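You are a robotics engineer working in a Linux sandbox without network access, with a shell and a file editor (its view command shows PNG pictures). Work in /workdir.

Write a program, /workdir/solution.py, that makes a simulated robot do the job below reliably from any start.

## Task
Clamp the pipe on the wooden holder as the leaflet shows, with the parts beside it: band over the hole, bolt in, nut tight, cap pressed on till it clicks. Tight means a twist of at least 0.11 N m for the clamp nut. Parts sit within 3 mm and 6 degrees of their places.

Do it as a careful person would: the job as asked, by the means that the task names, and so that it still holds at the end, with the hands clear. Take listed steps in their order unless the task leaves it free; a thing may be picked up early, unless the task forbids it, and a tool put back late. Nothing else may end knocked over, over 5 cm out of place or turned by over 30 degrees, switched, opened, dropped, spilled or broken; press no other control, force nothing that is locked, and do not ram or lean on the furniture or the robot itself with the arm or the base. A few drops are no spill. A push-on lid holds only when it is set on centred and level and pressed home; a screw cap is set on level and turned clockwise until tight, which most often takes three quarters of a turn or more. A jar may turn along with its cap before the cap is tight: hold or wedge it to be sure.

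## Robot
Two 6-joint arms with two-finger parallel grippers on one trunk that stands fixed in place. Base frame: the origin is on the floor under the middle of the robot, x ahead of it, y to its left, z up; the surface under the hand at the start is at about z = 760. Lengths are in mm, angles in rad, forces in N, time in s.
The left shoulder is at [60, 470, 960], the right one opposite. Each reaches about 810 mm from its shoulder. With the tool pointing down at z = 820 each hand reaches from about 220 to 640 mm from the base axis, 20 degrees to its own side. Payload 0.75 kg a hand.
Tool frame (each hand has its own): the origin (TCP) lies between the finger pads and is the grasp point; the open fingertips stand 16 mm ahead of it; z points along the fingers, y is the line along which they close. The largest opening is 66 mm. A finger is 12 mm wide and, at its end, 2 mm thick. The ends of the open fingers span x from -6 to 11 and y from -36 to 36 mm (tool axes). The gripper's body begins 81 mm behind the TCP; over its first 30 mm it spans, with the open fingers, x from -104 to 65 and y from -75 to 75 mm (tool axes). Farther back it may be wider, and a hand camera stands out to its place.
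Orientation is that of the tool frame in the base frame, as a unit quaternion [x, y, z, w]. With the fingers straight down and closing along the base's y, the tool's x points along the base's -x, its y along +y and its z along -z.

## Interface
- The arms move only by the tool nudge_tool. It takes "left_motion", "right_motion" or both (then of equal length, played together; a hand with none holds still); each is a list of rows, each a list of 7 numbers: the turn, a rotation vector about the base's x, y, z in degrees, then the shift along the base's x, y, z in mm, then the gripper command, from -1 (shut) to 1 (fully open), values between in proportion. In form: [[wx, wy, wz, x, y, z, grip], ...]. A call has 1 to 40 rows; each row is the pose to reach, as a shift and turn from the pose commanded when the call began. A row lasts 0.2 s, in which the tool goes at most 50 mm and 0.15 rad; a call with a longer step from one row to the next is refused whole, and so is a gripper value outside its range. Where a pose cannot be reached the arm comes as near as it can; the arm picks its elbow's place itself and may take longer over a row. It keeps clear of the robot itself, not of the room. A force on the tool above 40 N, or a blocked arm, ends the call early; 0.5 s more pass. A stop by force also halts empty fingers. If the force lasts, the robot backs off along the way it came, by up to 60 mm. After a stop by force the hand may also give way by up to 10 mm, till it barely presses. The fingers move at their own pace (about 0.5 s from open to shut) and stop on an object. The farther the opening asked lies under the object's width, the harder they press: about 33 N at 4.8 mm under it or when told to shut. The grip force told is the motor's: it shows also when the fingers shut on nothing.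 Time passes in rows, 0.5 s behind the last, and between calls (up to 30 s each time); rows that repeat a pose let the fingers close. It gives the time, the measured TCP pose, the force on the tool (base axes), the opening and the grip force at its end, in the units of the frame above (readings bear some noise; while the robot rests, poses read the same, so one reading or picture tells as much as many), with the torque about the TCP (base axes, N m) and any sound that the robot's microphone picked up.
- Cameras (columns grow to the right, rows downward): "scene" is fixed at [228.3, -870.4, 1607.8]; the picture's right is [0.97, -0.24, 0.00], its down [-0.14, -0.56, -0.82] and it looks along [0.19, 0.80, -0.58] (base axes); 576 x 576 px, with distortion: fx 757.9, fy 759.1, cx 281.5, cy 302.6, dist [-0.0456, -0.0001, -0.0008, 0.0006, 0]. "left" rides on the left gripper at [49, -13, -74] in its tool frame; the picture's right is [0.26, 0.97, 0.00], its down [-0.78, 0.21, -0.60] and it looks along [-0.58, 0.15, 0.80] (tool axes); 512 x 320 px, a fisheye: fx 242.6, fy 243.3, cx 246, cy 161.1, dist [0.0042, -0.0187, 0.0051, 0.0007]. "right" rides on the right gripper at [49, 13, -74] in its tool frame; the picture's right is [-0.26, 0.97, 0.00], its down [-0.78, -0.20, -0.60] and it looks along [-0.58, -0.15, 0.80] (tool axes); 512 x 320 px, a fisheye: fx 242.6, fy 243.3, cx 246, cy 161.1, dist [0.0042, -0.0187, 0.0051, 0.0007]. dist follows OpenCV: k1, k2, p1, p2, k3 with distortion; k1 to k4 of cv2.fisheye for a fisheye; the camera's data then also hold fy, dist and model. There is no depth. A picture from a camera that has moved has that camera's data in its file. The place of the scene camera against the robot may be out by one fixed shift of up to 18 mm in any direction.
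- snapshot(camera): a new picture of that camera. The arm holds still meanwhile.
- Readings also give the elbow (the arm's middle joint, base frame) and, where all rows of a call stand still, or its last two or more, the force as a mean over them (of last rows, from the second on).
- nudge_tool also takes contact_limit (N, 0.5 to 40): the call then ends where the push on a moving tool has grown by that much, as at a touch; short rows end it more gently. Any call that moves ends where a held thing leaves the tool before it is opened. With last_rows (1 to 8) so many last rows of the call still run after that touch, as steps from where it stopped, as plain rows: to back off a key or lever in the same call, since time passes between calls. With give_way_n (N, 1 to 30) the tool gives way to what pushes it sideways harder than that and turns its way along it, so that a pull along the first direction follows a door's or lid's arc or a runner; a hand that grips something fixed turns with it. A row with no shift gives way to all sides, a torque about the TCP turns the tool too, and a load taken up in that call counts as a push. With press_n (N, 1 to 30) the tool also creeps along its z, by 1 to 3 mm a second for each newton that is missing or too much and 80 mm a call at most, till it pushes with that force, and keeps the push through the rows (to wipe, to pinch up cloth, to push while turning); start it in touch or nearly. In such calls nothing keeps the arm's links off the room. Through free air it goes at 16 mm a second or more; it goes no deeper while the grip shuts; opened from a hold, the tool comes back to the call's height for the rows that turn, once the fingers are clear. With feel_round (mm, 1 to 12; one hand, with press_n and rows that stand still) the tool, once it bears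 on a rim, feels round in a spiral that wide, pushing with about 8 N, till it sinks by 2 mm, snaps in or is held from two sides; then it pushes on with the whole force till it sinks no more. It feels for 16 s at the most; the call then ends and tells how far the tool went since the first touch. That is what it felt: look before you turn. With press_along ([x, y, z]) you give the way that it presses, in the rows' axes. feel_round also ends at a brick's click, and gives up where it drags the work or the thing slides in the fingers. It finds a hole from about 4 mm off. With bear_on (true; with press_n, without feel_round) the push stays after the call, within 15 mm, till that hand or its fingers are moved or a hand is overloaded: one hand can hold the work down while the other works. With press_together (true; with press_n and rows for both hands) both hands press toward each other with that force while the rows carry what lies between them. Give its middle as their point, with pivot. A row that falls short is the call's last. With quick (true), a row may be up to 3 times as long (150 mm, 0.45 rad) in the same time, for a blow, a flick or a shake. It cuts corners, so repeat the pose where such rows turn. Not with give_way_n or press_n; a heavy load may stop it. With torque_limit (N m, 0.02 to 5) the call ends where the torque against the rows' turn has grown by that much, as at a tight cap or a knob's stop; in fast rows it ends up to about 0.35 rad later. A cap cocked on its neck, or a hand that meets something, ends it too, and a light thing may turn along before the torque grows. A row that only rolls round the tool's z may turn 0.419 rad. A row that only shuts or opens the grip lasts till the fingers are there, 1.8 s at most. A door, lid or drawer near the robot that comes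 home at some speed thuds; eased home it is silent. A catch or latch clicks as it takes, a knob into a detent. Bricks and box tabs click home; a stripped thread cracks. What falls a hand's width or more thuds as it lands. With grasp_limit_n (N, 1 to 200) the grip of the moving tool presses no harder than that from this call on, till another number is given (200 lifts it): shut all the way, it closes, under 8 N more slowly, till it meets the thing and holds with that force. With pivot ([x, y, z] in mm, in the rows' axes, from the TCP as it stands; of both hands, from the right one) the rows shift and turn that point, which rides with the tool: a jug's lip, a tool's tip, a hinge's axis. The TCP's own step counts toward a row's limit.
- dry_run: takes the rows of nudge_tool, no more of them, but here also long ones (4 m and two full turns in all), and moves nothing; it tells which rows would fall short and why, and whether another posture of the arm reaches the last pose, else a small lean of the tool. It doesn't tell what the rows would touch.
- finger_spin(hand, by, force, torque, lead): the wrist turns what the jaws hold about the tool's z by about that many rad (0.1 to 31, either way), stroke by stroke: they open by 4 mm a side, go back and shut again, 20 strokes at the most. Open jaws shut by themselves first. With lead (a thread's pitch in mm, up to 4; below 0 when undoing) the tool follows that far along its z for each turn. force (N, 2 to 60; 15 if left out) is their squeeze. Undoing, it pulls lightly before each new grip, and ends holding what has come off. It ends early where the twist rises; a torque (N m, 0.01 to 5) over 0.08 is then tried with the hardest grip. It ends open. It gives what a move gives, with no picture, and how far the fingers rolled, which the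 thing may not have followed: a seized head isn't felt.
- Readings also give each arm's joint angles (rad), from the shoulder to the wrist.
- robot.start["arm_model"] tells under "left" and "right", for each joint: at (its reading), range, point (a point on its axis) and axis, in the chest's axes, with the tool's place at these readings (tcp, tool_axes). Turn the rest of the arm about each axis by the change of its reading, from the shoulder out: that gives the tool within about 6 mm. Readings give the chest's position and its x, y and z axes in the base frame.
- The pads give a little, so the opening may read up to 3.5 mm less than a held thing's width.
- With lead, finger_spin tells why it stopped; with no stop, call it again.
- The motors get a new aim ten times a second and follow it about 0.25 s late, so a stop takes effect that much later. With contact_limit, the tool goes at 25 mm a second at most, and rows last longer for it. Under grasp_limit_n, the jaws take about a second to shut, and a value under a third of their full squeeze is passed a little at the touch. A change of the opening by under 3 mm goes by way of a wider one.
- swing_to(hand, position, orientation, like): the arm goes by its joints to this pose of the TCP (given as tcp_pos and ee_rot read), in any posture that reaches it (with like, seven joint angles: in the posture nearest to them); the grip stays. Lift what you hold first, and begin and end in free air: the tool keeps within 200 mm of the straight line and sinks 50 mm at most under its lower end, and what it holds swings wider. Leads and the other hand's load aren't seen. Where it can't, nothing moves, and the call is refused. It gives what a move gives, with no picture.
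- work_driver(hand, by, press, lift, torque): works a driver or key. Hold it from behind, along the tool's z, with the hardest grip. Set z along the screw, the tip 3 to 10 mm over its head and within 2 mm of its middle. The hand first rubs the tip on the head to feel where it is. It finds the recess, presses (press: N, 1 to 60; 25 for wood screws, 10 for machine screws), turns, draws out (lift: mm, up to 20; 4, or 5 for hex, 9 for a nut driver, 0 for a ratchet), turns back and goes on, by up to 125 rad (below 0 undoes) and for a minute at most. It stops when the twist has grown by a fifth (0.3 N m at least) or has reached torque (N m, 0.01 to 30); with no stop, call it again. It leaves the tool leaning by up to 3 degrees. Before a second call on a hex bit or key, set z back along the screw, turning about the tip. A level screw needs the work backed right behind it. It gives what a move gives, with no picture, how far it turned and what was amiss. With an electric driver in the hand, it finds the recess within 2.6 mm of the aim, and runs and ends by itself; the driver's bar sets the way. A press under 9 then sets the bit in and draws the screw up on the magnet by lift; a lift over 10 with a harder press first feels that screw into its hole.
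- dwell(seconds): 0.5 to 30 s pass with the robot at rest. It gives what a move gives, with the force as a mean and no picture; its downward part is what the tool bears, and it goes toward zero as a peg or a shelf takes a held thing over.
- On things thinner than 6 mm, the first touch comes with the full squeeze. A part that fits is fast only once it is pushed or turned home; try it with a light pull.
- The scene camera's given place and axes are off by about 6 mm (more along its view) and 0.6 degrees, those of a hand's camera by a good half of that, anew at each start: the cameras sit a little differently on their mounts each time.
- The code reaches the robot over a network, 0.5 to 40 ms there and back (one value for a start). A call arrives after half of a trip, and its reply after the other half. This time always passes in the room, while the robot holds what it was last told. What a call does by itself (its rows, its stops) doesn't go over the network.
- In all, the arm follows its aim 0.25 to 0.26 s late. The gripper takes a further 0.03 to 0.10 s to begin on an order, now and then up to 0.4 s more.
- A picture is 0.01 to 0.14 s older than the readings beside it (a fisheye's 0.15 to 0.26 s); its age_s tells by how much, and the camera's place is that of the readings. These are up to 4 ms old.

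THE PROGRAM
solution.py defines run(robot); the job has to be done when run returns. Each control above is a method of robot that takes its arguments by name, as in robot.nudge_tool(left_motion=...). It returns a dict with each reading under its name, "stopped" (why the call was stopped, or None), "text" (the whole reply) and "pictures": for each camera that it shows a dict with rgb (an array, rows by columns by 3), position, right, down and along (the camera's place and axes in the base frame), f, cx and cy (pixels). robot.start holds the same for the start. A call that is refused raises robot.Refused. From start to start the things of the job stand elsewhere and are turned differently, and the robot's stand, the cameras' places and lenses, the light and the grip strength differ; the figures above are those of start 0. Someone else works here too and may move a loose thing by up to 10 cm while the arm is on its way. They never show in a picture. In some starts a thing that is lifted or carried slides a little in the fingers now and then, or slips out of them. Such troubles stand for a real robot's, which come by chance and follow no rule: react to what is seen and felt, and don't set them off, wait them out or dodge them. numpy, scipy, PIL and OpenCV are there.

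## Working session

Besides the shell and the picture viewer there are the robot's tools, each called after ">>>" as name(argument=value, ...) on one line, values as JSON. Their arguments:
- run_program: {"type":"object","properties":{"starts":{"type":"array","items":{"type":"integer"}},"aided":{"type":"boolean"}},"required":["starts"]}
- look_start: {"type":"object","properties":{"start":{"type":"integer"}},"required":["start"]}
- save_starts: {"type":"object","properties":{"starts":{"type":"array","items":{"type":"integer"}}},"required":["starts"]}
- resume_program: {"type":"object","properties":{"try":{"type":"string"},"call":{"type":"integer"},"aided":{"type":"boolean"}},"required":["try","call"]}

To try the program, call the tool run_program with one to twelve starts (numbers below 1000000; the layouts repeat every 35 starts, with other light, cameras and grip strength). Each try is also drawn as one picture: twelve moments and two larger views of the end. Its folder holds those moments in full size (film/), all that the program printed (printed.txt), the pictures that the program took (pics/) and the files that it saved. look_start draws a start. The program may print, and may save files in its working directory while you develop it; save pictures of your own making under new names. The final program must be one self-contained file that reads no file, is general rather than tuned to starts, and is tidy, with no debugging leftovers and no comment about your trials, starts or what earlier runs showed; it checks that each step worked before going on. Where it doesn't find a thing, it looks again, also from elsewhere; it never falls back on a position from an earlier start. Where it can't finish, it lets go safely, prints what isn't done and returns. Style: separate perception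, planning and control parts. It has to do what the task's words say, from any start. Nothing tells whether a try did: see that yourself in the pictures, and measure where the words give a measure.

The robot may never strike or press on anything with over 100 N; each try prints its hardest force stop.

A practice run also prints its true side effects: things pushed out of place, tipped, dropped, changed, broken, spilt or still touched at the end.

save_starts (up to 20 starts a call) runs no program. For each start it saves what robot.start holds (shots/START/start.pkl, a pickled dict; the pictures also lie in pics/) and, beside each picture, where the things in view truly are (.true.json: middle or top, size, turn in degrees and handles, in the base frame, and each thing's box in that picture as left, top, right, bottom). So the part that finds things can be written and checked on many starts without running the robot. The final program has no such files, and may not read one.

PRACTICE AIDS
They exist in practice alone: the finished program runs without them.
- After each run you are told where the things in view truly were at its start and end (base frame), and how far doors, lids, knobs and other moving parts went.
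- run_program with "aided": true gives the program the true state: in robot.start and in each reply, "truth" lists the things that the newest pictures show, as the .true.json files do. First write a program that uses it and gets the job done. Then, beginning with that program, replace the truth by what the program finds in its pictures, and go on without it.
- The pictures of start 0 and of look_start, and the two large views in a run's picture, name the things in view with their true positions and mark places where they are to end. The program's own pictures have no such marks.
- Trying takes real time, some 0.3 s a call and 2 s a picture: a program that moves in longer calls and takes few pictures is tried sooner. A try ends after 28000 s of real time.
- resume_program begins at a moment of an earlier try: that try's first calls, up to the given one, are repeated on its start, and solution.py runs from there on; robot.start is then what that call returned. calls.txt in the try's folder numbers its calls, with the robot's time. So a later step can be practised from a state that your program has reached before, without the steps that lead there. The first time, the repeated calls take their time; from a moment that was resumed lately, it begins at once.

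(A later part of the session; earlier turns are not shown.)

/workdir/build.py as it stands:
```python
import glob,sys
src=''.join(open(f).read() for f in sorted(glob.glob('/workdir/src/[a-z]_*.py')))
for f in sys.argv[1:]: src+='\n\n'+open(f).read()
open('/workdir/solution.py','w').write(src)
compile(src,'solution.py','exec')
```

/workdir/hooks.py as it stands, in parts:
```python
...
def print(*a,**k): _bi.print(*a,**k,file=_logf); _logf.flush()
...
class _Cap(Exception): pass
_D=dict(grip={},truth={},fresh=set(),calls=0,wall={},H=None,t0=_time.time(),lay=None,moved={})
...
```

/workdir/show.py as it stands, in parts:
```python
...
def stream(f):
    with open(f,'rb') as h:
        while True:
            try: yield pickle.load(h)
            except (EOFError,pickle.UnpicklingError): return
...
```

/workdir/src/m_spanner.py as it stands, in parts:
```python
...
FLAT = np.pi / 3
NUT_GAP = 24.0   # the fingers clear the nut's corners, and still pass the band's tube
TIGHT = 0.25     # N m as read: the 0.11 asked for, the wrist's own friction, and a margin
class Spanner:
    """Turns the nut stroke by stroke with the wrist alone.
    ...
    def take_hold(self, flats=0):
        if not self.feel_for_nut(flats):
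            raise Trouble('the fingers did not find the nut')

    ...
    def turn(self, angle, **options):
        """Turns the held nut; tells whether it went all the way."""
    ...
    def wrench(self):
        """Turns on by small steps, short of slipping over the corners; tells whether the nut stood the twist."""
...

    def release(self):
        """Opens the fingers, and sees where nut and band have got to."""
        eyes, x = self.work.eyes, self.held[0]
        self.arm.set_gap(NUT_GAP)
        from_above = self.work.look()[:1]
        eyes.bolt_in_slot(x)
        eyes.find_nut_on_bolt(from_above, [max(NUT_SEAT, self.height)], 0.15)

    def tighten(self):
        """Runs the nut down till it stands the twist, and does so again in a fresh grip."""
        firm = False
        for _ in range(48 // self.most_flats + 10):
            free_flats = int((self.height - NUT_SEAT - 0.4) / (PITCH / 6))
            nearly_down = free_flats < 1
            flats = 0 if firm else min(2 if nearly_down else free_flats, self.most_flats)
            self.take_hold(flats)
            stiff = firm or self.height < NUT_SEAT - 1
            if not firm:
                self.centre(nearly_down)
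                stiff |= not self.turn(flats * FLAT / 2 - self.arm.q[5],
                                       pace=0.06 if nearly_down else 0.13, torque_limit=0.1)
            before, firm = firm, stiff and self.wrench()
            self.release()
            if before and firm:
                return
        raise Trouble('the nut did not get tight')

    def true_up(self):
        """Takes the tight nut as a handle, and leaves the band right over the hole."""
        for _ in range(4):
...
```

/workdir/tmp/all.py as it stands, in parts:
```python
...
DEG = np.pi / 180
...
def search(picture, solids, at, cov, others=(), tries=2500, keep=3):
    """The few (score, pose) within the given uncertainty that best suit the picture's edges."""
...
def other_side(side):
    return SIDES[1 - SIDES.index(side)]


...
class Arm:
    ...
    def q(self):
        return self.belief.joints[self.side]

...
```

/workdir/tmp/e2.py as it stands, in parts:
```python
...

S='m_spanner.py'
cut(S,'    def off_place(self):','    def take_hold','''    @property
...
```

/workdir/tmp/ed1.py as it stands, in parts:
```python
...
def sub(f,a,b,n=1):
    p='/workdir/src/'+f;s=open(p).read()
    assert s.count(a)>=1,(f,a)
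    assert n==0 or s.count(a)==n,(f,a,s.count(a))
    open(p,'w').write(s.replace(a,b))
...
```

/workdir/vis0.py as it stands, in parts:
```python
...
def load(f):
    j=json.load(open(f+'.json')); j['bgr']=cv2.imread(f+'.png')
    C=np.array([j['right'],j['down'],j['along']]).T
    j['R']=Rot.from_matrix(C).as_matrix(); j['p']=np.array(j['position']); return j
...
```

>>> run_program(starts=[83,86,91,93,96,98,100,102,103,104])

```text
start 83: the program ran to its end; ended at 690 s after 405 calls; force stops 0; side effects: none; picture: runs/028_start83/film.png
truly, at the start (base frame, mm): steel band clamp middle [538.0, -144.0, 773.0], turned -85.0 degrees; short carriage bolt middle [451.0, -115.0, 775.0], turned -51.0 degrees; clamp nut middle [337.0, 64.0, 764.0], turned -41.0 degrees; white end cap middle [380.0, -103.0, 773.0], turned 170.0 degrees; tall socket middle [340.0, 109.0, 792.0], turned -76.0 degrees; spare repair clamp sprung half middle [376.0, -631.0, 990.0], turned to 16.4 degrees (shut 0.0, open 60.0); spare repair clamp middle [370.0, -632.0, 965.0], turned -80.0 degrees; clamp leaflet middle [657.0, 109.0, 854.0], turned -96.0 degrees; steel parts dish middle [570.0, -640.0, 981.0], turned -90.0 degrees
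truly, at the end (base frame, mm): steel band clamp middle [450.0, 59.0, 810.0], turned -90.0 degrees; short carriage bolt middle [432.0, 59.0, 813.0], turned -96.0 degrees; clamp nut middle [432.0, 59.0, 821.0], turned -11.0 degrees; white end cap middle [466.0, -14.0, 810.0], turned 180.0 degrees; spare repair clamp sprung half middle [376.0, -631.0, 990.0], turned to 16.4 degrees (shut 0.0, open 60.0); spare repair clamp middle [370.0, -632.0, 965.0], turned -80.0 degrees; tall socket middle [340.0, 109.0, 792.0], turned -76.0 degrees; carriage bolt middle [339.0, -747.0, 968.0], turned 120.0 degrees; 3/8 inch hex nut middle [338.0, -744.0, 968.0], turned 120.0 degrees; steel parts dish middle [570.0, -640.0, 981.0], turned -90.0 degrees
truly, parts that move: spare repair clamp sprung half turns from 0 (shut) to 60 (open) degrees: 16.4 at the start, 16.4 to 16.4 on the way, 16.4 at the end
The pipe is clamped.

start 86: the program ran to its end; ended at 706 s after 387 calls; force stops 0; side effects: none; picture: runs/028_start86/film.png
truly, at the start (base frame, mm): steel band clamp middle [534.0, -140.0, 773.0], turned -89.0 degrees; short carriage bolt middle [360.0, -34.0, 775.0], turned 21.0 degrees; clamp nut middle [371.0, 192.0, 764.0], turned -122.0 degrees; white end cap middle [410.0, -91.0, 773.0], turned 21.0 degrees; tall socket middle [445.0, 257.0, 792.0], turned -56.0 degrees; spare repair clamp sprung half middle [426.0, -581.0, 990.0], turned to 16.4 degrees (shut 0.0, open 60.0); spare repair clamp middle [420.0, -582.0, 965.0], turned -80.0 degrees
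truly, at the end (base frame, mm): steel band clamp middle [500.0, 110.0, 810.0], turned -90.0 degrees; short carriage bolt middle [482.0, 110.0, 813.0], turned 84.0 degrees; clamp nut middle [482.0, 110.0, 821.0], turned -125.0 degrees; white end cap middle [516.0, 36.0, 810.0], turned 0.0 degrees; spare repair clamp sprung half middle [426.0, -581.0, 990.0], turned to 16.4 degrees (shut 0.0, open 60.0); spare repair clamp middle [420.0, -582.0, 965.0], turned -80.0 degrees; tall socket middle [445.0, 257.0, 792.0], turned -56.0 degrees; carriage bolt middle [390.0, -697.0, 968.0], turned 120.0 degrees; steel parts dish middle [620.0, -590.0, 981.0], turned -90.0 degrees
truly, parts that move: spare repair clamp sprung half turns from 0 (shut) to 60 (open) degrees: 16.4 at the start, 16.4 to 16.4 on the way, 16.4 at the end
The pipe is clamped.

start 91: the program ran to its end; ended at 720 s after 442 calls; force stops 0; side effects: none; picture: runs/028_start91/film.png
truly, at the start (base frame, mm): steel band clamp middle [534.0, -123.0, 773.0], turned -60.0 degrees; short carriage bolt middle [434.0, -33.0, 775.0], turned -152.0 degrees; clamp nut middle [423.0, -89.0, 764.0], turned -126.0 degrees; white end cap middle [377.0, -246.0, 773.0], turned 26.0 degrees; tall socket middle [394.0, 15.0, 792.0], turned -85.0 degrees; clamp leaflet middle [639.0, 128.0, 854.0], turned -93.0 degrees; spare repair clamp sprung half middle [426.0, -631.0, 990.0], turned to 16.4 degrees (shut 0.0, open 60.0); spare repair clamp middle [420.0, -632.0, 965.0], turned -80.0 degrees
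truly, at the end (base frame, mm): steel band clamp middle [500.0, 59.0, 810.0], turned -90.0 degrees; short carriage bolt middle [482.0, 59.0, 813.0], turned 174.0 degrees; clamp nut middle [482.0, 59.0, 821.0], turned -141.0 degrees; white end cap middle [516.0, -14.0, 810.0], turned 0.0 degrees; spare repair clamp sprung half middle [426.0, -631.0, 990.0], turned to 16.4 degrees (shut 0.0, open 60.0); tall socket middle [394.0, 15.0, 792.0], turned -85.0 degrees
truly, parts that move: spare repair clamp sprung half turns from 0 (shut) to 60 (open) degrees: 16.4 at the start, 16.4 to 16.4 on the way, 16.4 at the end; blue bleed cock turns from 0 (shut) to 90 (open) degrees: 0 at the start, 0 to 0 on the way, 0 at the end
The pipe is clamped.

start 93: the program ran to its end; ended at 835 s after 535 calls; force stops 0; side effects: none; picture: runs/028_start93/film.png
truly, at the start (base frame, mm): steel band clamp middle [456.0, -101.0, 773.0], turned -87.0 degrees; short carriage bolt middle [367.0, -28.0, 775.0], turned -142.0 degrees; clamp nut middle [352.0, 138.0, 764.0], turned 145.0 degrees; white end cap middle [573.0, -155.0, 773.0], turned -39.0 degrees; tall socket middle [436.0, 15.0, 792.0], turned -61.0 degrees; clamp leaflet middle [653.0, 187.0, 854.0], turned -73.0 degrees
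truly, at the end (base frame, mm): steel band clamp middle [500.0, 59.0, 810.0], turned -90.0 degrees; short carriage bolt middle [482.0, 59.0, 813.0], turned 84.0 degrees; clamp nut middle [482.0, 59.0, 821.0], turned -92.0 degrees; white end cap middle [516.0, -14.0, 810.0], turned 180.0 degrees; spare repair clamp sprung half middle [426.0, -631.0, 990.0], turned to 16.4 degrees (shut 0.0, open 60.0); spare repair clamp middle [420.0, -632.0, 965.0], turned -80.0 degrees; tall socket middle [436.0, 15.0, 792.0], turned -61.0 degrees; clamp leaflet middle [653.0, 187.0, 854.0], turned -73.0 degrees
truly, parts that move: spare repair clamp sprung half turns from 0 (shut) to 60 (open) degrees: 16.4 at the start, 16.4 to 16.4 on the way, 16.4 at the end; blue bleed cock turns from 0 (shut) to 90 (open) degrees: 0 at the start, 0 to 0 on the way, 0 at the end
The pipe is clamped.

start 96: the program ran to its end; ended at 836 s after 427 calls; force stops 0; side effects: none; picture: runs/028_start96/film.png
truly, at the start (base frame, mm): steel band clamp middle [603.0, -57.0, 773.0], turned -110.0 degrees; short carriage bolt middle [337.0, -5.0, 775.0], turned -112.0 degrees; clamp nut middle [425.0, 54.0, 764.0], turned 80.0 degrees; white end cap middle [407.0, -142.0, 773.0], turned -22.0 degrees; tall socket middle [382.0, 124.0, 792.0], turned -91.0 degrees; clamp leaflet middle [694.0, 188.0, 854.0], turned -77.0 degrees
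truly, at the end (base frame, mm): steel band clamp middle [500.0, 109.0, 810.0], turned -90.0 degrees; short carriage bolt middle [482.0, 109.0, 813.0], turned -96.0 degrees; clamp nut middle [482.0, 109.0, 821.0], turned 50.0 degrees; white end cap middle [516.0, 36.0, 810.0], turned 0.0 degrees; spare repair clamp sprung half middle [426.0, -581.0, 990.0], turned to 16.4 degrees (shut 0.0, open 60.0); spare repair clamp middle [420.0, -582.0, 965.0], turned -80.0 degrees; tall socket middle [382.0, 124.0, 792.0], turned -91.0 degrees; steel parts dish middle [620.0, -590.0, 981.0], turned -90.0 degrees
truly, parts that move: spare repair clamp sprung half turns from 0 (shut) to 60 (open) degrees: 16.4 at the start, 16.4 to 16.4 on the way, 16.4 at the end; hose connector release collar slides from 0 (shut) to 4 (open) mm: -0 at the start, -0 to -0 on the way, -0 at the end; red supply valve lever turns from 0 (shut) to 90 (open) degrees: 0 at the start, 0 to 0 on the way, 0 at the end; blue bleed cock turns from 0 (shut) to 90 (open) degrees: 0 at the start, 0 to 0 on the way, 0 at the end
The pipe is clamped.

start 98: the program ran to its end; ended at 701 s after 383 calls; force stops 0; side effects: none; picture: runs/028_start98/film.png
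truly, at the start (base frame, mm): steel band clamp middle [544.0, -89.0, 773.0], turned -91.0 degrees; short carriage bolt middle [416.0, -72.0, 775.0], turned -40.0 degrees; clamp nut middle [346.0, -20.0, 764.0], turned 71.0 degrees; white end cap middle [340.0, -179.0, 773.0], turned -61.0 degrees; tall socket middle [316.0, 122.0, 792.0], turned -113.0 degrees; clamp leaflet middle [587.0, 201.0, 854.0], turned -93.0 degrees
truly, at the end (base frame, mm): steel band clamp middle [450.0, 59.0, 810.0], turned -90.0 degrees; short carriage bolt middle [432.0, 59.0, 813.0], turned -97.0 degrees; clamp nut middle [432.0, 59.0, 821.0], turned 39.0 degrees; white end cap middle [466.0, -14.0, 810.0], turned 0.0 degrees; spare repair clamp sprung half middle [376.0, -631.0, 990.0], turned to 16.4 degrees (shut 0.0, open 60.0); spare repair clamp middle [370.0, -632.0, 965.0], turned -80.0 degrees; tall socket middle [316.0, 122.0, 792.0], turned -113.0 degrees; clamp leaflet middle [587.0, 201.0, 854.0], turned -93.0 degrees; carriage bolt middle [340.0, -747.0, 968.0], turned 120.0 degrees; 3/8 inch hex nut middle [338.0, -744.0, 968.0], turned 120.0 degrees; steel parts dish middle [570.0, -640.0, 981.0], turned -90.0 degrees
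truly, parts that move: spare repair clamp sprung half turns from 0 (shut) to 60 (open) degrees: 16.4 at the start, 16.4 to 16.4 on the way, 16.4 at the end; blue bleed cock turns from 0 (shut) to 90 (open) degrees: 0 at the start, 0 to 0 on the way, 0 at the end; red supply valve lever turns from 0 (shut) to 90 (open) degrees: 0 at the start, 0 to 0 on the way, 0 at the end
The pipe is clamped.

start 100: the program ran to its end; ended at 672 s after 348 calls; force stops 0; side effects: none; picture: runs/028_start100/film.png
truly, at the start (base frame, mm): steel band clamp middle [568.0, -110.0, 773.0], turned -126.0 degrees; short carriage bolt middle [407.0, 152.0, 775.0], turned 91.0 degrees; clamp nut middle [356.0, 50.0, 764.0], turned 28.0 degrees; white end cap middle [440.0, -123.0, 773.0], turned 93.0 degrees; tall socket middle [394.0, 250.0, 792.0], turned -85.0 degrees; clamp leaflet middle [668.0, 157.0, 854.0], turned -102.0 degrees
truly, at the end (base frame, mm): steel band clamp middle [500.0, 110.0, 810.0], turned -90.0 degrees; short carriage bolt middle [482.0, 110.0, 813.0], turned 84.0 degrees; clamp nut middle [482.0, 110.0, 821.0], turned -7.0 degrees; white end cap middle [516.0, 36.0, 810.0], turned 0.0 degrees; tall socket middle [394.0, 250.0, 792.0], turned -85.0 degrees; spare repair clamp sprung half middle [426.0, -581.0, 990.0], turned to 16.4 degrees (shut 0.0, open 60.0); spare repair clamp middle [420.0, -582.0, 965.0], turned -80.0 degrees; carriage bolt middle [390.0, -697.0, 968.0], turned 120.0 degrees; steel parts dish middle [620.0, -590.0, 981.0], turned -90.0 degrees
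truly, parts that move: spare repair clamp sprung half turns from 0 (shut) to 60 (open) degrees: 16.4 at the start, 16.4 to 16.4 on the way, 16.4 at the end; blue bleed cock turns from 0 (shut) to 90 (open) degrees: 0 at the start, 0 to 0 on the way, 0 at the end
The pipe is clamped.

start 102: the program ran to its end; ended at 754 s after 406 calls; force stops 0; side effects: none; picture: runs/028_start102/film.png
truly, at the start (base frame, mm): steel band clamp middle [532.0, -90.0, 773.0], turned -105.0 degrees; short carriage bolt middle [365.0, 85.0, 775.0], turned -89.0 degrees; clamp nut middle [384.0, 37.0, 764.0], turned -72.0 degrees; white end cap middle [420.0, -80.0, 773.0], turned -73.0 degrees; tall socket middle [388.0, 141.0, 792.0], turned -72.0 degrees; clamp leaflet middle [632.0, 165.0, 854.0], turned -113.0 degrees
truly, at the end (base frame, mm): steel band clamp middle [450.0, 109.0, 810.0], turned -90.0 degrees; short carriage bolt middle [432.0, 109.0, 813.0], turned -7.0 degrees; clamp nut middle [432.0, 109.0, 821.0], turned 169.0 degrees; white end cap middle [466.0, 36.0, 810.0], turned 180.0 degrees; spare repair clamp sprung half middle [376.0, -581.0, 990.0], turned to 16.4 degrees (shut 0.0, open 60.0); spare repair clamp middle [370.0, -582.0, 965.0], turned -80.0 degrees; tall socket middle [388.0, 141.0, 792.0], turned -72.0 degrees; carriage bolt middle [340.0, -697.0, 968.0], turned 120.0 degrees; 3/8 inch hex nut middle [338.0, -694.0, 968.0], turned 120.0 degrees; steel parts dish middle [570.0, -590.0, 981.0], turned -90.0 degrees; clamp leaflet middle [632.0, 165.0, 854.0], turned -113.0 degrees; small 7/16 inch socket middle [450.0, -730.0, 974.0], turned -90.0 degrees
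truly, parts that move: spare repair clamp sprung half turns from 0 (shut) to 60 (open) degrees: 16.4 at the start, 16.4 to 16.4 on the way, 16.4 at the end; blue bleed cock turns from 0 (shut) to 90 (open) degrees: 0 at the start, 0 to 0 on the way, 0 at the end
The pipe is clamped.

start 103: the program ran to its end; ended at 644 s after 349 calls; force stops 0; side effects: none; picture: runs/028_start103/film.png
truly, at the start (base frame, mm): steel band clamp middle [564.0, -147.0, 773.0], turned -58.0 degrees; short carriage bolt middle [337.0, -142.0, 775.0], turned -116.0 degrees; clamp nut middle [311.0, 28.0, 764.0], turned -8.0 degrees; white end cap middle [400.0, -256.0, 773.0], turned 68.0 degrees; tall socket middle [344.0, -62.0, 792.0], turned -68.0 degrees; clamp leaflet middle [604.0, 87.0, 854.0], turned -83.0 degrees; spare repair clamp sprung half middle [376.0, -731.0, 990.0], turned to 16.4 degrees (shut 0.0, open 60.0); spare repair clamp middle [370.0, -732.0, 965.0], turned -80.0 degrees
truly, at the end (base frame, mm): steel band clamp middle [450.0, -41.0, 810.0], turned -90.0 degrees; short carriage bolt middle [432.0, -41.0, 813.0], turned 83.0 degrees; clamp nut middle [432.0, -41.0, 821.0], turned 140.0 degrees; white end cap middle [466.0, -114.0, 810.0], turned -180.0 degrees; tall socket middle [344.0, -62.0, 792.0], turned -68.0 degrees; spare repair clamp sprung half middle [376.0, -731.0, 990.0], turned to 16.4 degrees (shut 0.0, open 60.0); spare repair clamp middle [370.0, -732.0, 965.0], turned -80.0 degrees
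truly, parts that move: spare repair clamp sprung half turns from 0 (shut) to 60 (open) degrees: 16.4 at the start, 16.4 to 16.4 on the way, 16.4 at the end; blue bleed cock turns from 0 (shut) to 90 (open) degrees: 0 at the start, 0 to 0 on the way, 0 at the end; red supply valve lever turns from 0 (shut) to 90 (open) degrees: 0 at the start, 0 to 0 on the way, 0 at the end; hose connector release collar slides from 0 (shut) to 4 (open) mm: -0 at the start, -0 to -0 on the way, -0 at the end
The pipe is clamped.

start 104: the program ran to its end; ended at 757 s after 404 calls; force stops 0; side effects: none; picture: runs/028_start104/film.png
truly, at the start (base frame, mm): steel band clamp middle [496.0, 59.0, 773.0], turned -100.0 degrees; short carriage bolt middle [406.0, 171.0, 775.0], turned -19.0 degrees; clamp nut middle [424.0, 66.0, 764.0], turned 89.0 degrees; white end cap middle [405.0, -132.0, 773.0], turned -93.0 degrees; tall socket middle [436.0, 363.0, 792.0], turned -112.0 degrees; spare repair clamp sprung half middle [426.0, -481.0, 990.0], turned to 16.4 degrees (shut 0.0, open 60.0); spare repair clamp middle [420.0, -482.0, 965.0], turned -80.0 degrees; clamp leaflet middle [674.0, 138.0, 854.0], turned -92.0 degrees
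truly, at the end (base frame, mm): steel band clamp middle [500.0, 210.0, 810.0], turned -90.0 degrees; short carriage bolt middle [482.0, 210.0, 813.0], turned -7.0 degrees; clamp nut middle [482.0, 210.0, 821.0], turned 51.0 degrees; white end cap middle [516.0, 136.0, 810.0], turned 0.0 degrees; spare repair clamp sprung half middle [426.0, -481.0, 990.0], turned to 16.4 degrees (shut 0.0, open 60.0); spare repair clamp middle [420.0, -482.0, 965.0], turned -80.0 degrees; tall socket middle [436.0, 363.0, 792.0], turned -112.0 degrees; carriage bolt middle [390.0, -597.0, 968.0], turned 120.0 degrees; small 7/16 inch socket middle [500.0, -630.0, 974.0], turned -90.0 degrees; steel parts dish middle [620.0, -490.0, 981.0], turned -90.0 degrees; large 3/4 inch socket middle [500.0, -690.0, 974.0], turned -50.0 degrees; top tool cabinet drawer middle [406.0, -720.0, 872.0], slid to 0.0 (shut 0.0, open 375.0)
truly, parts that move: spare repair clamp sprung half turns from 0 (shut) to 60 (open) degrees: 16.4 at the start, 16.4 to 16.4 on the way, 16.4 at the end; top tool cabinet drawer slides from 0 (shut) to 375 (open) mm: 0 at the start, 0 to 0 on the way, 0 at the end
The pipe is clamped.
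```

```bash
cd /workdir && cp solution.py tmp/solution_028_good.py && rm -rf tmp/src_028 && cp -r src tmp/src_028; ls runs/028_start93 runs/028_start93/pics | head -30
```

```text
runs/028_start93:
calls.txt
film
film.png
pics
printed.txt
solution.py

runs/028_start93/pics:
000_left.json
000_left.png
000_right.json
000_right.png
000_scene.json
000_scene.png
004_left.json
004_left.png
006_left.json
006_left.png
011_right.json
011_right.png
013_right.json
013_right.png
016_right.json
016_right.png
020_left.json
020_left.png
025_right.json
025_right.png
029_left.json
```

View /workdir/runs/028_start93/film.png

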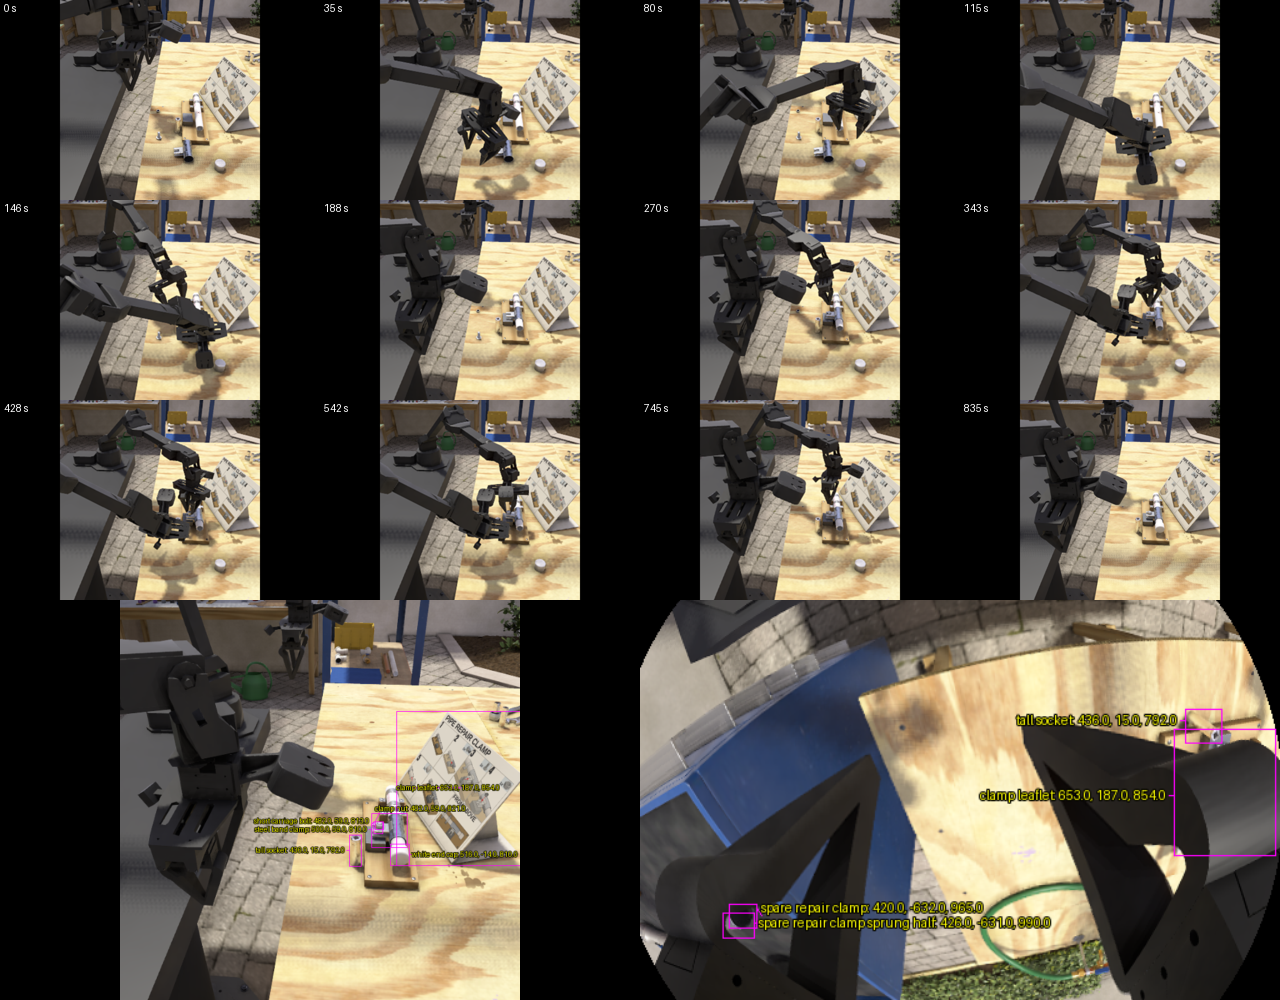

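```bash
cd /workdir && ls tmp/*.png | head -30; ls runs/00[1-5]*/ | head -40; cat > tmp/lf2.py <<'EOF'
import glob,json,cv2,numpy as np
best=[]
for f in glob.glob('/workdir/shots/*/pics/000_*.true.json'):
    for t in json.load(open(f))['things']:
        if t['name']=='clamp leaflet':
            b=t.get('box');
            if b: best.append(((b[2]-b[0])*(b[3]-b[1]),f,b))
print(sorted(best)[-3:])
EOF
python3 tmp/lf2.py
```

```text
tmp/a.png
tmp/a1.png
tmp/a18.png
tmp/a2.png
tmp/b.png
tmp/b1.png
tmp/m0.png
tmp/m1.png
tmp/m2.png
runs/003_start0/:
calls.txt
film.png
printed.txt
solution.py

runs/004_start0/:
calls.txt
film.png
log.pkl
printed.txt
solution.py

runs/005_start0/:
calls.txt
film.png
printed.txt
solution.py
[(69930, '/workdir/shots/1/pics/000_scene.true.json', [-22, 237, 200, 552]), (72670, '/workdir/shots/2/pics/000_scene.true.json', [-22, 213, 193, 551]), (77616, '/workdir/shots/13/pics/000_scene.true.json', [-22, 198, 230, 506])]
```

```bash
cd /workdir && cat > tmp/lf3.py <<'EOF'
import glob,json,cv2,numpy as np,os
a=cv2.imread('/workdir/shots/13/pics/000_scene.png')
ims=[]
if a is not None: ims.append(cv2.resize(a[190:510,0:256],None,fx=2,fy=2,interpolation=cv2.INTER_CUBIC))
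for f in ('028_start98/pics/006_left.png',):
    b=cv2.imread('/workdir/runs/'+f);ims.append(cv2.resize(b,None,fx=2,fy=2,interpolation=cv2.INTER_CUBIC)[::-1,::-1])
cv2.imwrite('/workdir/tmp/a.png',np.hstack(ims))
EOF
python3 tmp/lf3.py; ls runs/028_start98/pics | grep png | head -12 | tr '\n' ' '
```

```text
000_left.png 000_right.png 000_scene.png 004_left.png 006_left.png 011_right.png 013_right.png 016_right.png 020_left.png 024_right.png 026_right.png 029_right.png 
```

View /workdir/tmp/a.png

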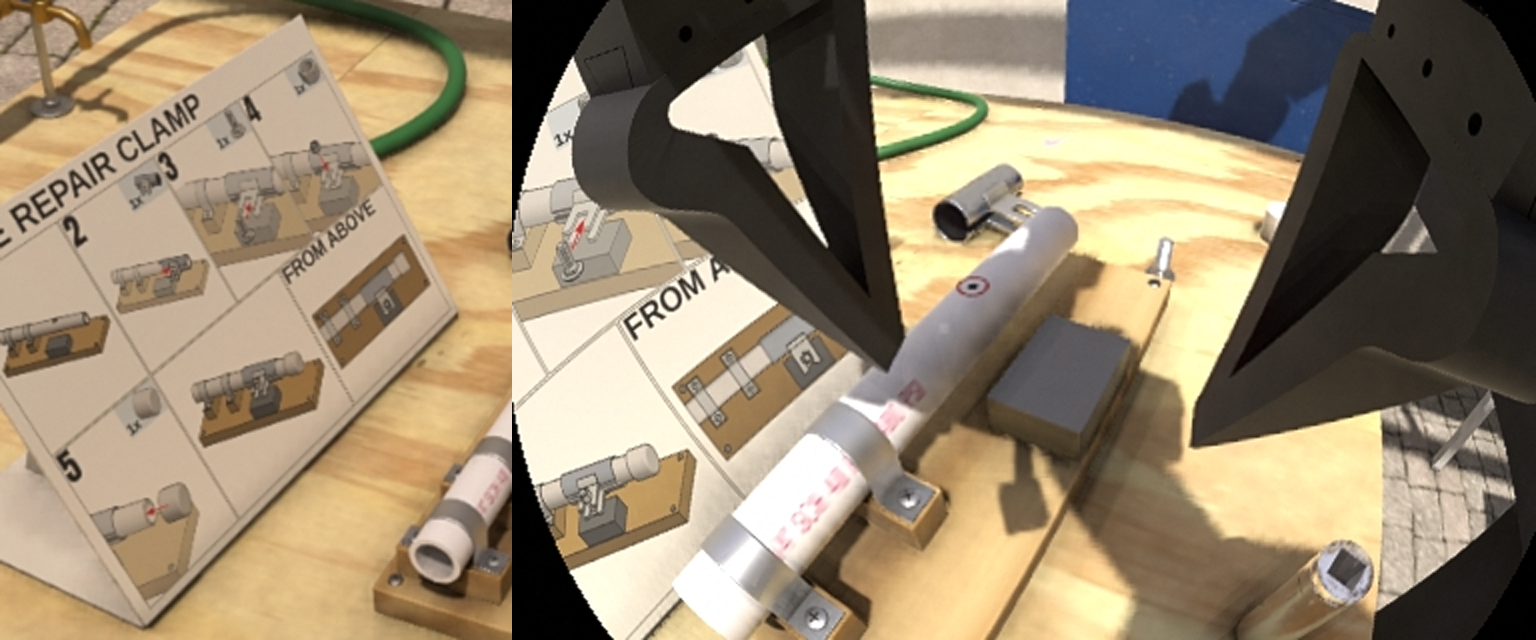

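```bash
cd /workdir && cat > tmp/n9.py <<'EOF'
import sys;sys.path.insert(0,'/workdir')
from show import *
run='/workdir/runs/'+sys.argv[1];a,b=int(sys.argv[2]),int(sys.argv[3])
T={x['no']:x['truth'] for x in stream(run+'/pics.stream') if x['kind']=='pic' and a<=x['no']<=b}
import re
for l in open(run+'/log.txt'):
    m=re.search(r'#(\d+)',l)
    if m and a<=int(m.group(1))<=b:
        n=int(m.group(1))
        if n in T:
            t=T.pop(n)
            if 'nut' in t and 'bolt' in t: print('  #%d TRUE nut %d z%.0f bolt %d rel %d band tilt %d'%(n,t['nut']['yaw'],t['nut']['centre'][2],t['bolt']['yaw'],(t['nut']['yaw']-t['bolt']['yaw'])%360,t['band']['tilt']))
        if ' roll ' in l or l[0]!=' ': print(l.split(' tip')[0].rstrip())
EOF
./py tmp/n9.py 027_start18 245 304; cat src/k_control.py | sed -n '/def roll/,/^    def [a-z_]*(self.*push/p' | head -90
```

```text
  #245 roll 299 True q5 2.615 lag 5 M 0.11 gap 13.6
  #247 TRUE nut 75 z824 bolt 177 rel 258 band tilt 0
  #248 TRUE nut 75 z824 bolt 177 rel 258 band tilt 0
  #251 roll -300 True q5 -2.613 lag -12 M -0.08 gap 24.6
CENTRE  #255 t831
  #257 roll 299 True q5 2.613 lag 5 M 0.11 gap 13.4
  #259 TRUE nut 133 z823 bolt 177 rel 316 band tilt 0
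  #260 TRUE nut 133 z823 bolt 177 rel 316 band tilt 0
  #264 roll -300 True q5 -2.618 lag -9 M -0.07 gap 24.4
CENTRE  #268 t882
  #269 roll 270 True q5 2.091 lag 7 M 0.11 gap 13.6
  #271 TRUE nut -137 z822 bolt 177 rel 46 band tilt 0
  #272 TRUE nut -137 z822 bolt 177 rel 46 band tilt 0
  #275 roll -180 True q5 -1.045 lag -11 M -0.09 gap 24.4
CENTRE  #280 t918
  #284 roll 119 False q5 0.126 lag 0 M -0.06 gap 13.7
WRENCH  #284 t940
  #285 roll 2 True q5 0.129 lag 25 M 0.36 gap 13.7
  #287 TRUE nut 153 z821 bolt 174 rel 339 band tilt 0
  #288 TRUE nut 153 z821 bolt 174 rel 339 band tilt 0
WRENCH  #290 t950
  #291 roll 2 True q5 0.136 lag 24 M 0.35 gap 13.3
  #293 TRUE nut 152 z821 bolt 174 rel 338 band tilt 0
  #294 TRUE nut 152 z821 bolt 174 rel 338 band tilt 0
TRUE_UP  #294 t956
  #300 TRUE nut 152 z821 bolt 174 rel 338 band tilt 0
  #302 TRUE nut 152 z821 bolt 174 rel 338 band tilt 0
  #304 TRUE nut 152 z821 bolt 174 rel 338 band tilt 0
FIT_CAP  #304 t981
LOCATE cap #304 t981
INSPECT cap #304 t981
    def roll(self, angle, pivot, pace=0.13, unwind=True, sway=0.0, **options):
        """Turns the downward hand clockwise round a point of it; tells whether it went all the way.

        Only the wrist moves, and near the middle of its range the waist too, by sway times as much.
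        """
        start = np.where(ROLL, self.aim, self.slack()) if unwind else self.aim
        first = self.tool
        wrist = np.linalg.inv(self._rate(apply(first, pivot))[[0, 1, 5], 3:])
        angles = np.linspace(0, angle, int(abs(angle) / pace) + 2)[1:]
        aims = start + np.outer(angles, ROLL)
        aims[:, 0] += sway * (np.clip(aims[:, 5], -SWING, SWING) - np.clip(start[5], -SWING, SWING))
        for (aim, turned), _ in itertools.product(zip(aims, angles), range(3)):
            tool = self.belief.tool_at(self.side, self.q + aim - start)
            short = wrap(heading_of(first) - turned - heading_of(tool))
            aim[3:] += wrist @ np.r_[apply(first - tool, pivot)[:2], short]
        self.target = self.target + aims[-1] - start
        aims[:, 0] += unwind * np.sign(aims[:, 0] - start[0]) * play(start)[0]
        return self._send(aims, **options)

    def push(self, force, spot):
        """Winds the joints so that the hand presses with this force where it bears on something."""
        wound = self._wound(force, spot)
        lead = np.clip(wound + np.clip(wound, -play(self.q), play(self.q)), -MOST_LEAD, MOST_LEAD)
        self.target = self.q
        return self._send(np.linspace(self.aim, self.q + lead - sag(self.q), 7)[1:])

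    def relax(self):
        self._send([self.slack()] * 2)

    def set_gap(self, gap, rows=2):
        self.grip = float(np.clip(2 * gap / OPEN_GAP - 1, -1, 1))
        if not self._send([self.slack()] * rows):
            self._send([self.slack()] * rows)
        return self.gap
```

```bash
cd /workdir && cat > tmp/e20.py <<'EOF'
from ed1 import *
sub('m_spanner.py','''    def release(self):''','''    def square_bolt(self):
        """Tightening turns the bolt's neck askew in the slot, so nut and bolt are turned back as one.

        Tells whether the nut is still tight: if the bolt does not go along easily, it is tightened again.
        """
        for k in range(5):
            self.turn(-NECK_PLAY / 6, unwind=k == 0)
            if self.arm.twist < -0.8 * TIGHT:
                return self.wrench()
        return True

    def release(self):''')
sub('m_spanner.py','''            self.release()
            if before and firm:
                return
''','''            if before and firm:
                firm = self.square_bolt()
            self.release()
            if before and firm:
                return
''')
sub('m_spanner.py','''NUT_GAP = 24.0 ''','''NECK_PLAY = 6.5 * DEG   # how far the bolt can turn either way in the slot
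NUT_GAP = 24.0 ''')
EOF
cd tmp && python3 e20.py && cd .. && cat > x9.py <<'EOF'
def _tr(s,lab=''):
    s.work.hands.robot.snapshot(camera=other_side(s.arm.side));t=_D['truth']
    print('  #%d TRUE %s nut %.1f bolt %.1f rel %.1f q5 %.1f M %.2f'%(_D['calls'],lab,t['nut']['yaw'],t['bolt']['yaw'],(t['nut']['yaw']-t['bolt']['yaw'])%360,s.arm.q[5]/DEG,s.arm.twist))
_sq0=Spanner.square_bolt
def _sq(s):
    _tr(s,'pre');r=_sq0(s);_tr(s,'post');return r
Spanner.square_bolt=_sq
_tu0=Spanner.true_up
def _tu(s):
    _tr(s,'released')
    if _D['lay'] in (18,30,11):
        s.take_hold()
        for k in range(26): s.turn(-1*DEG*(1+(k>16)),unwind=k==0);_tr(s,'back')
        for k in range(50):
            s.turn(1*DEG,unwind=k==0);_tr(s,'fwd')
            if s.arm.twist>.33 or s.arm.gap>14.3: break
        raise _Cap()
    _tu0(s)
Spanner.true_up=_tu
EOF
python3 build.py hooks.py x9.py
```

```text
(no output)
```

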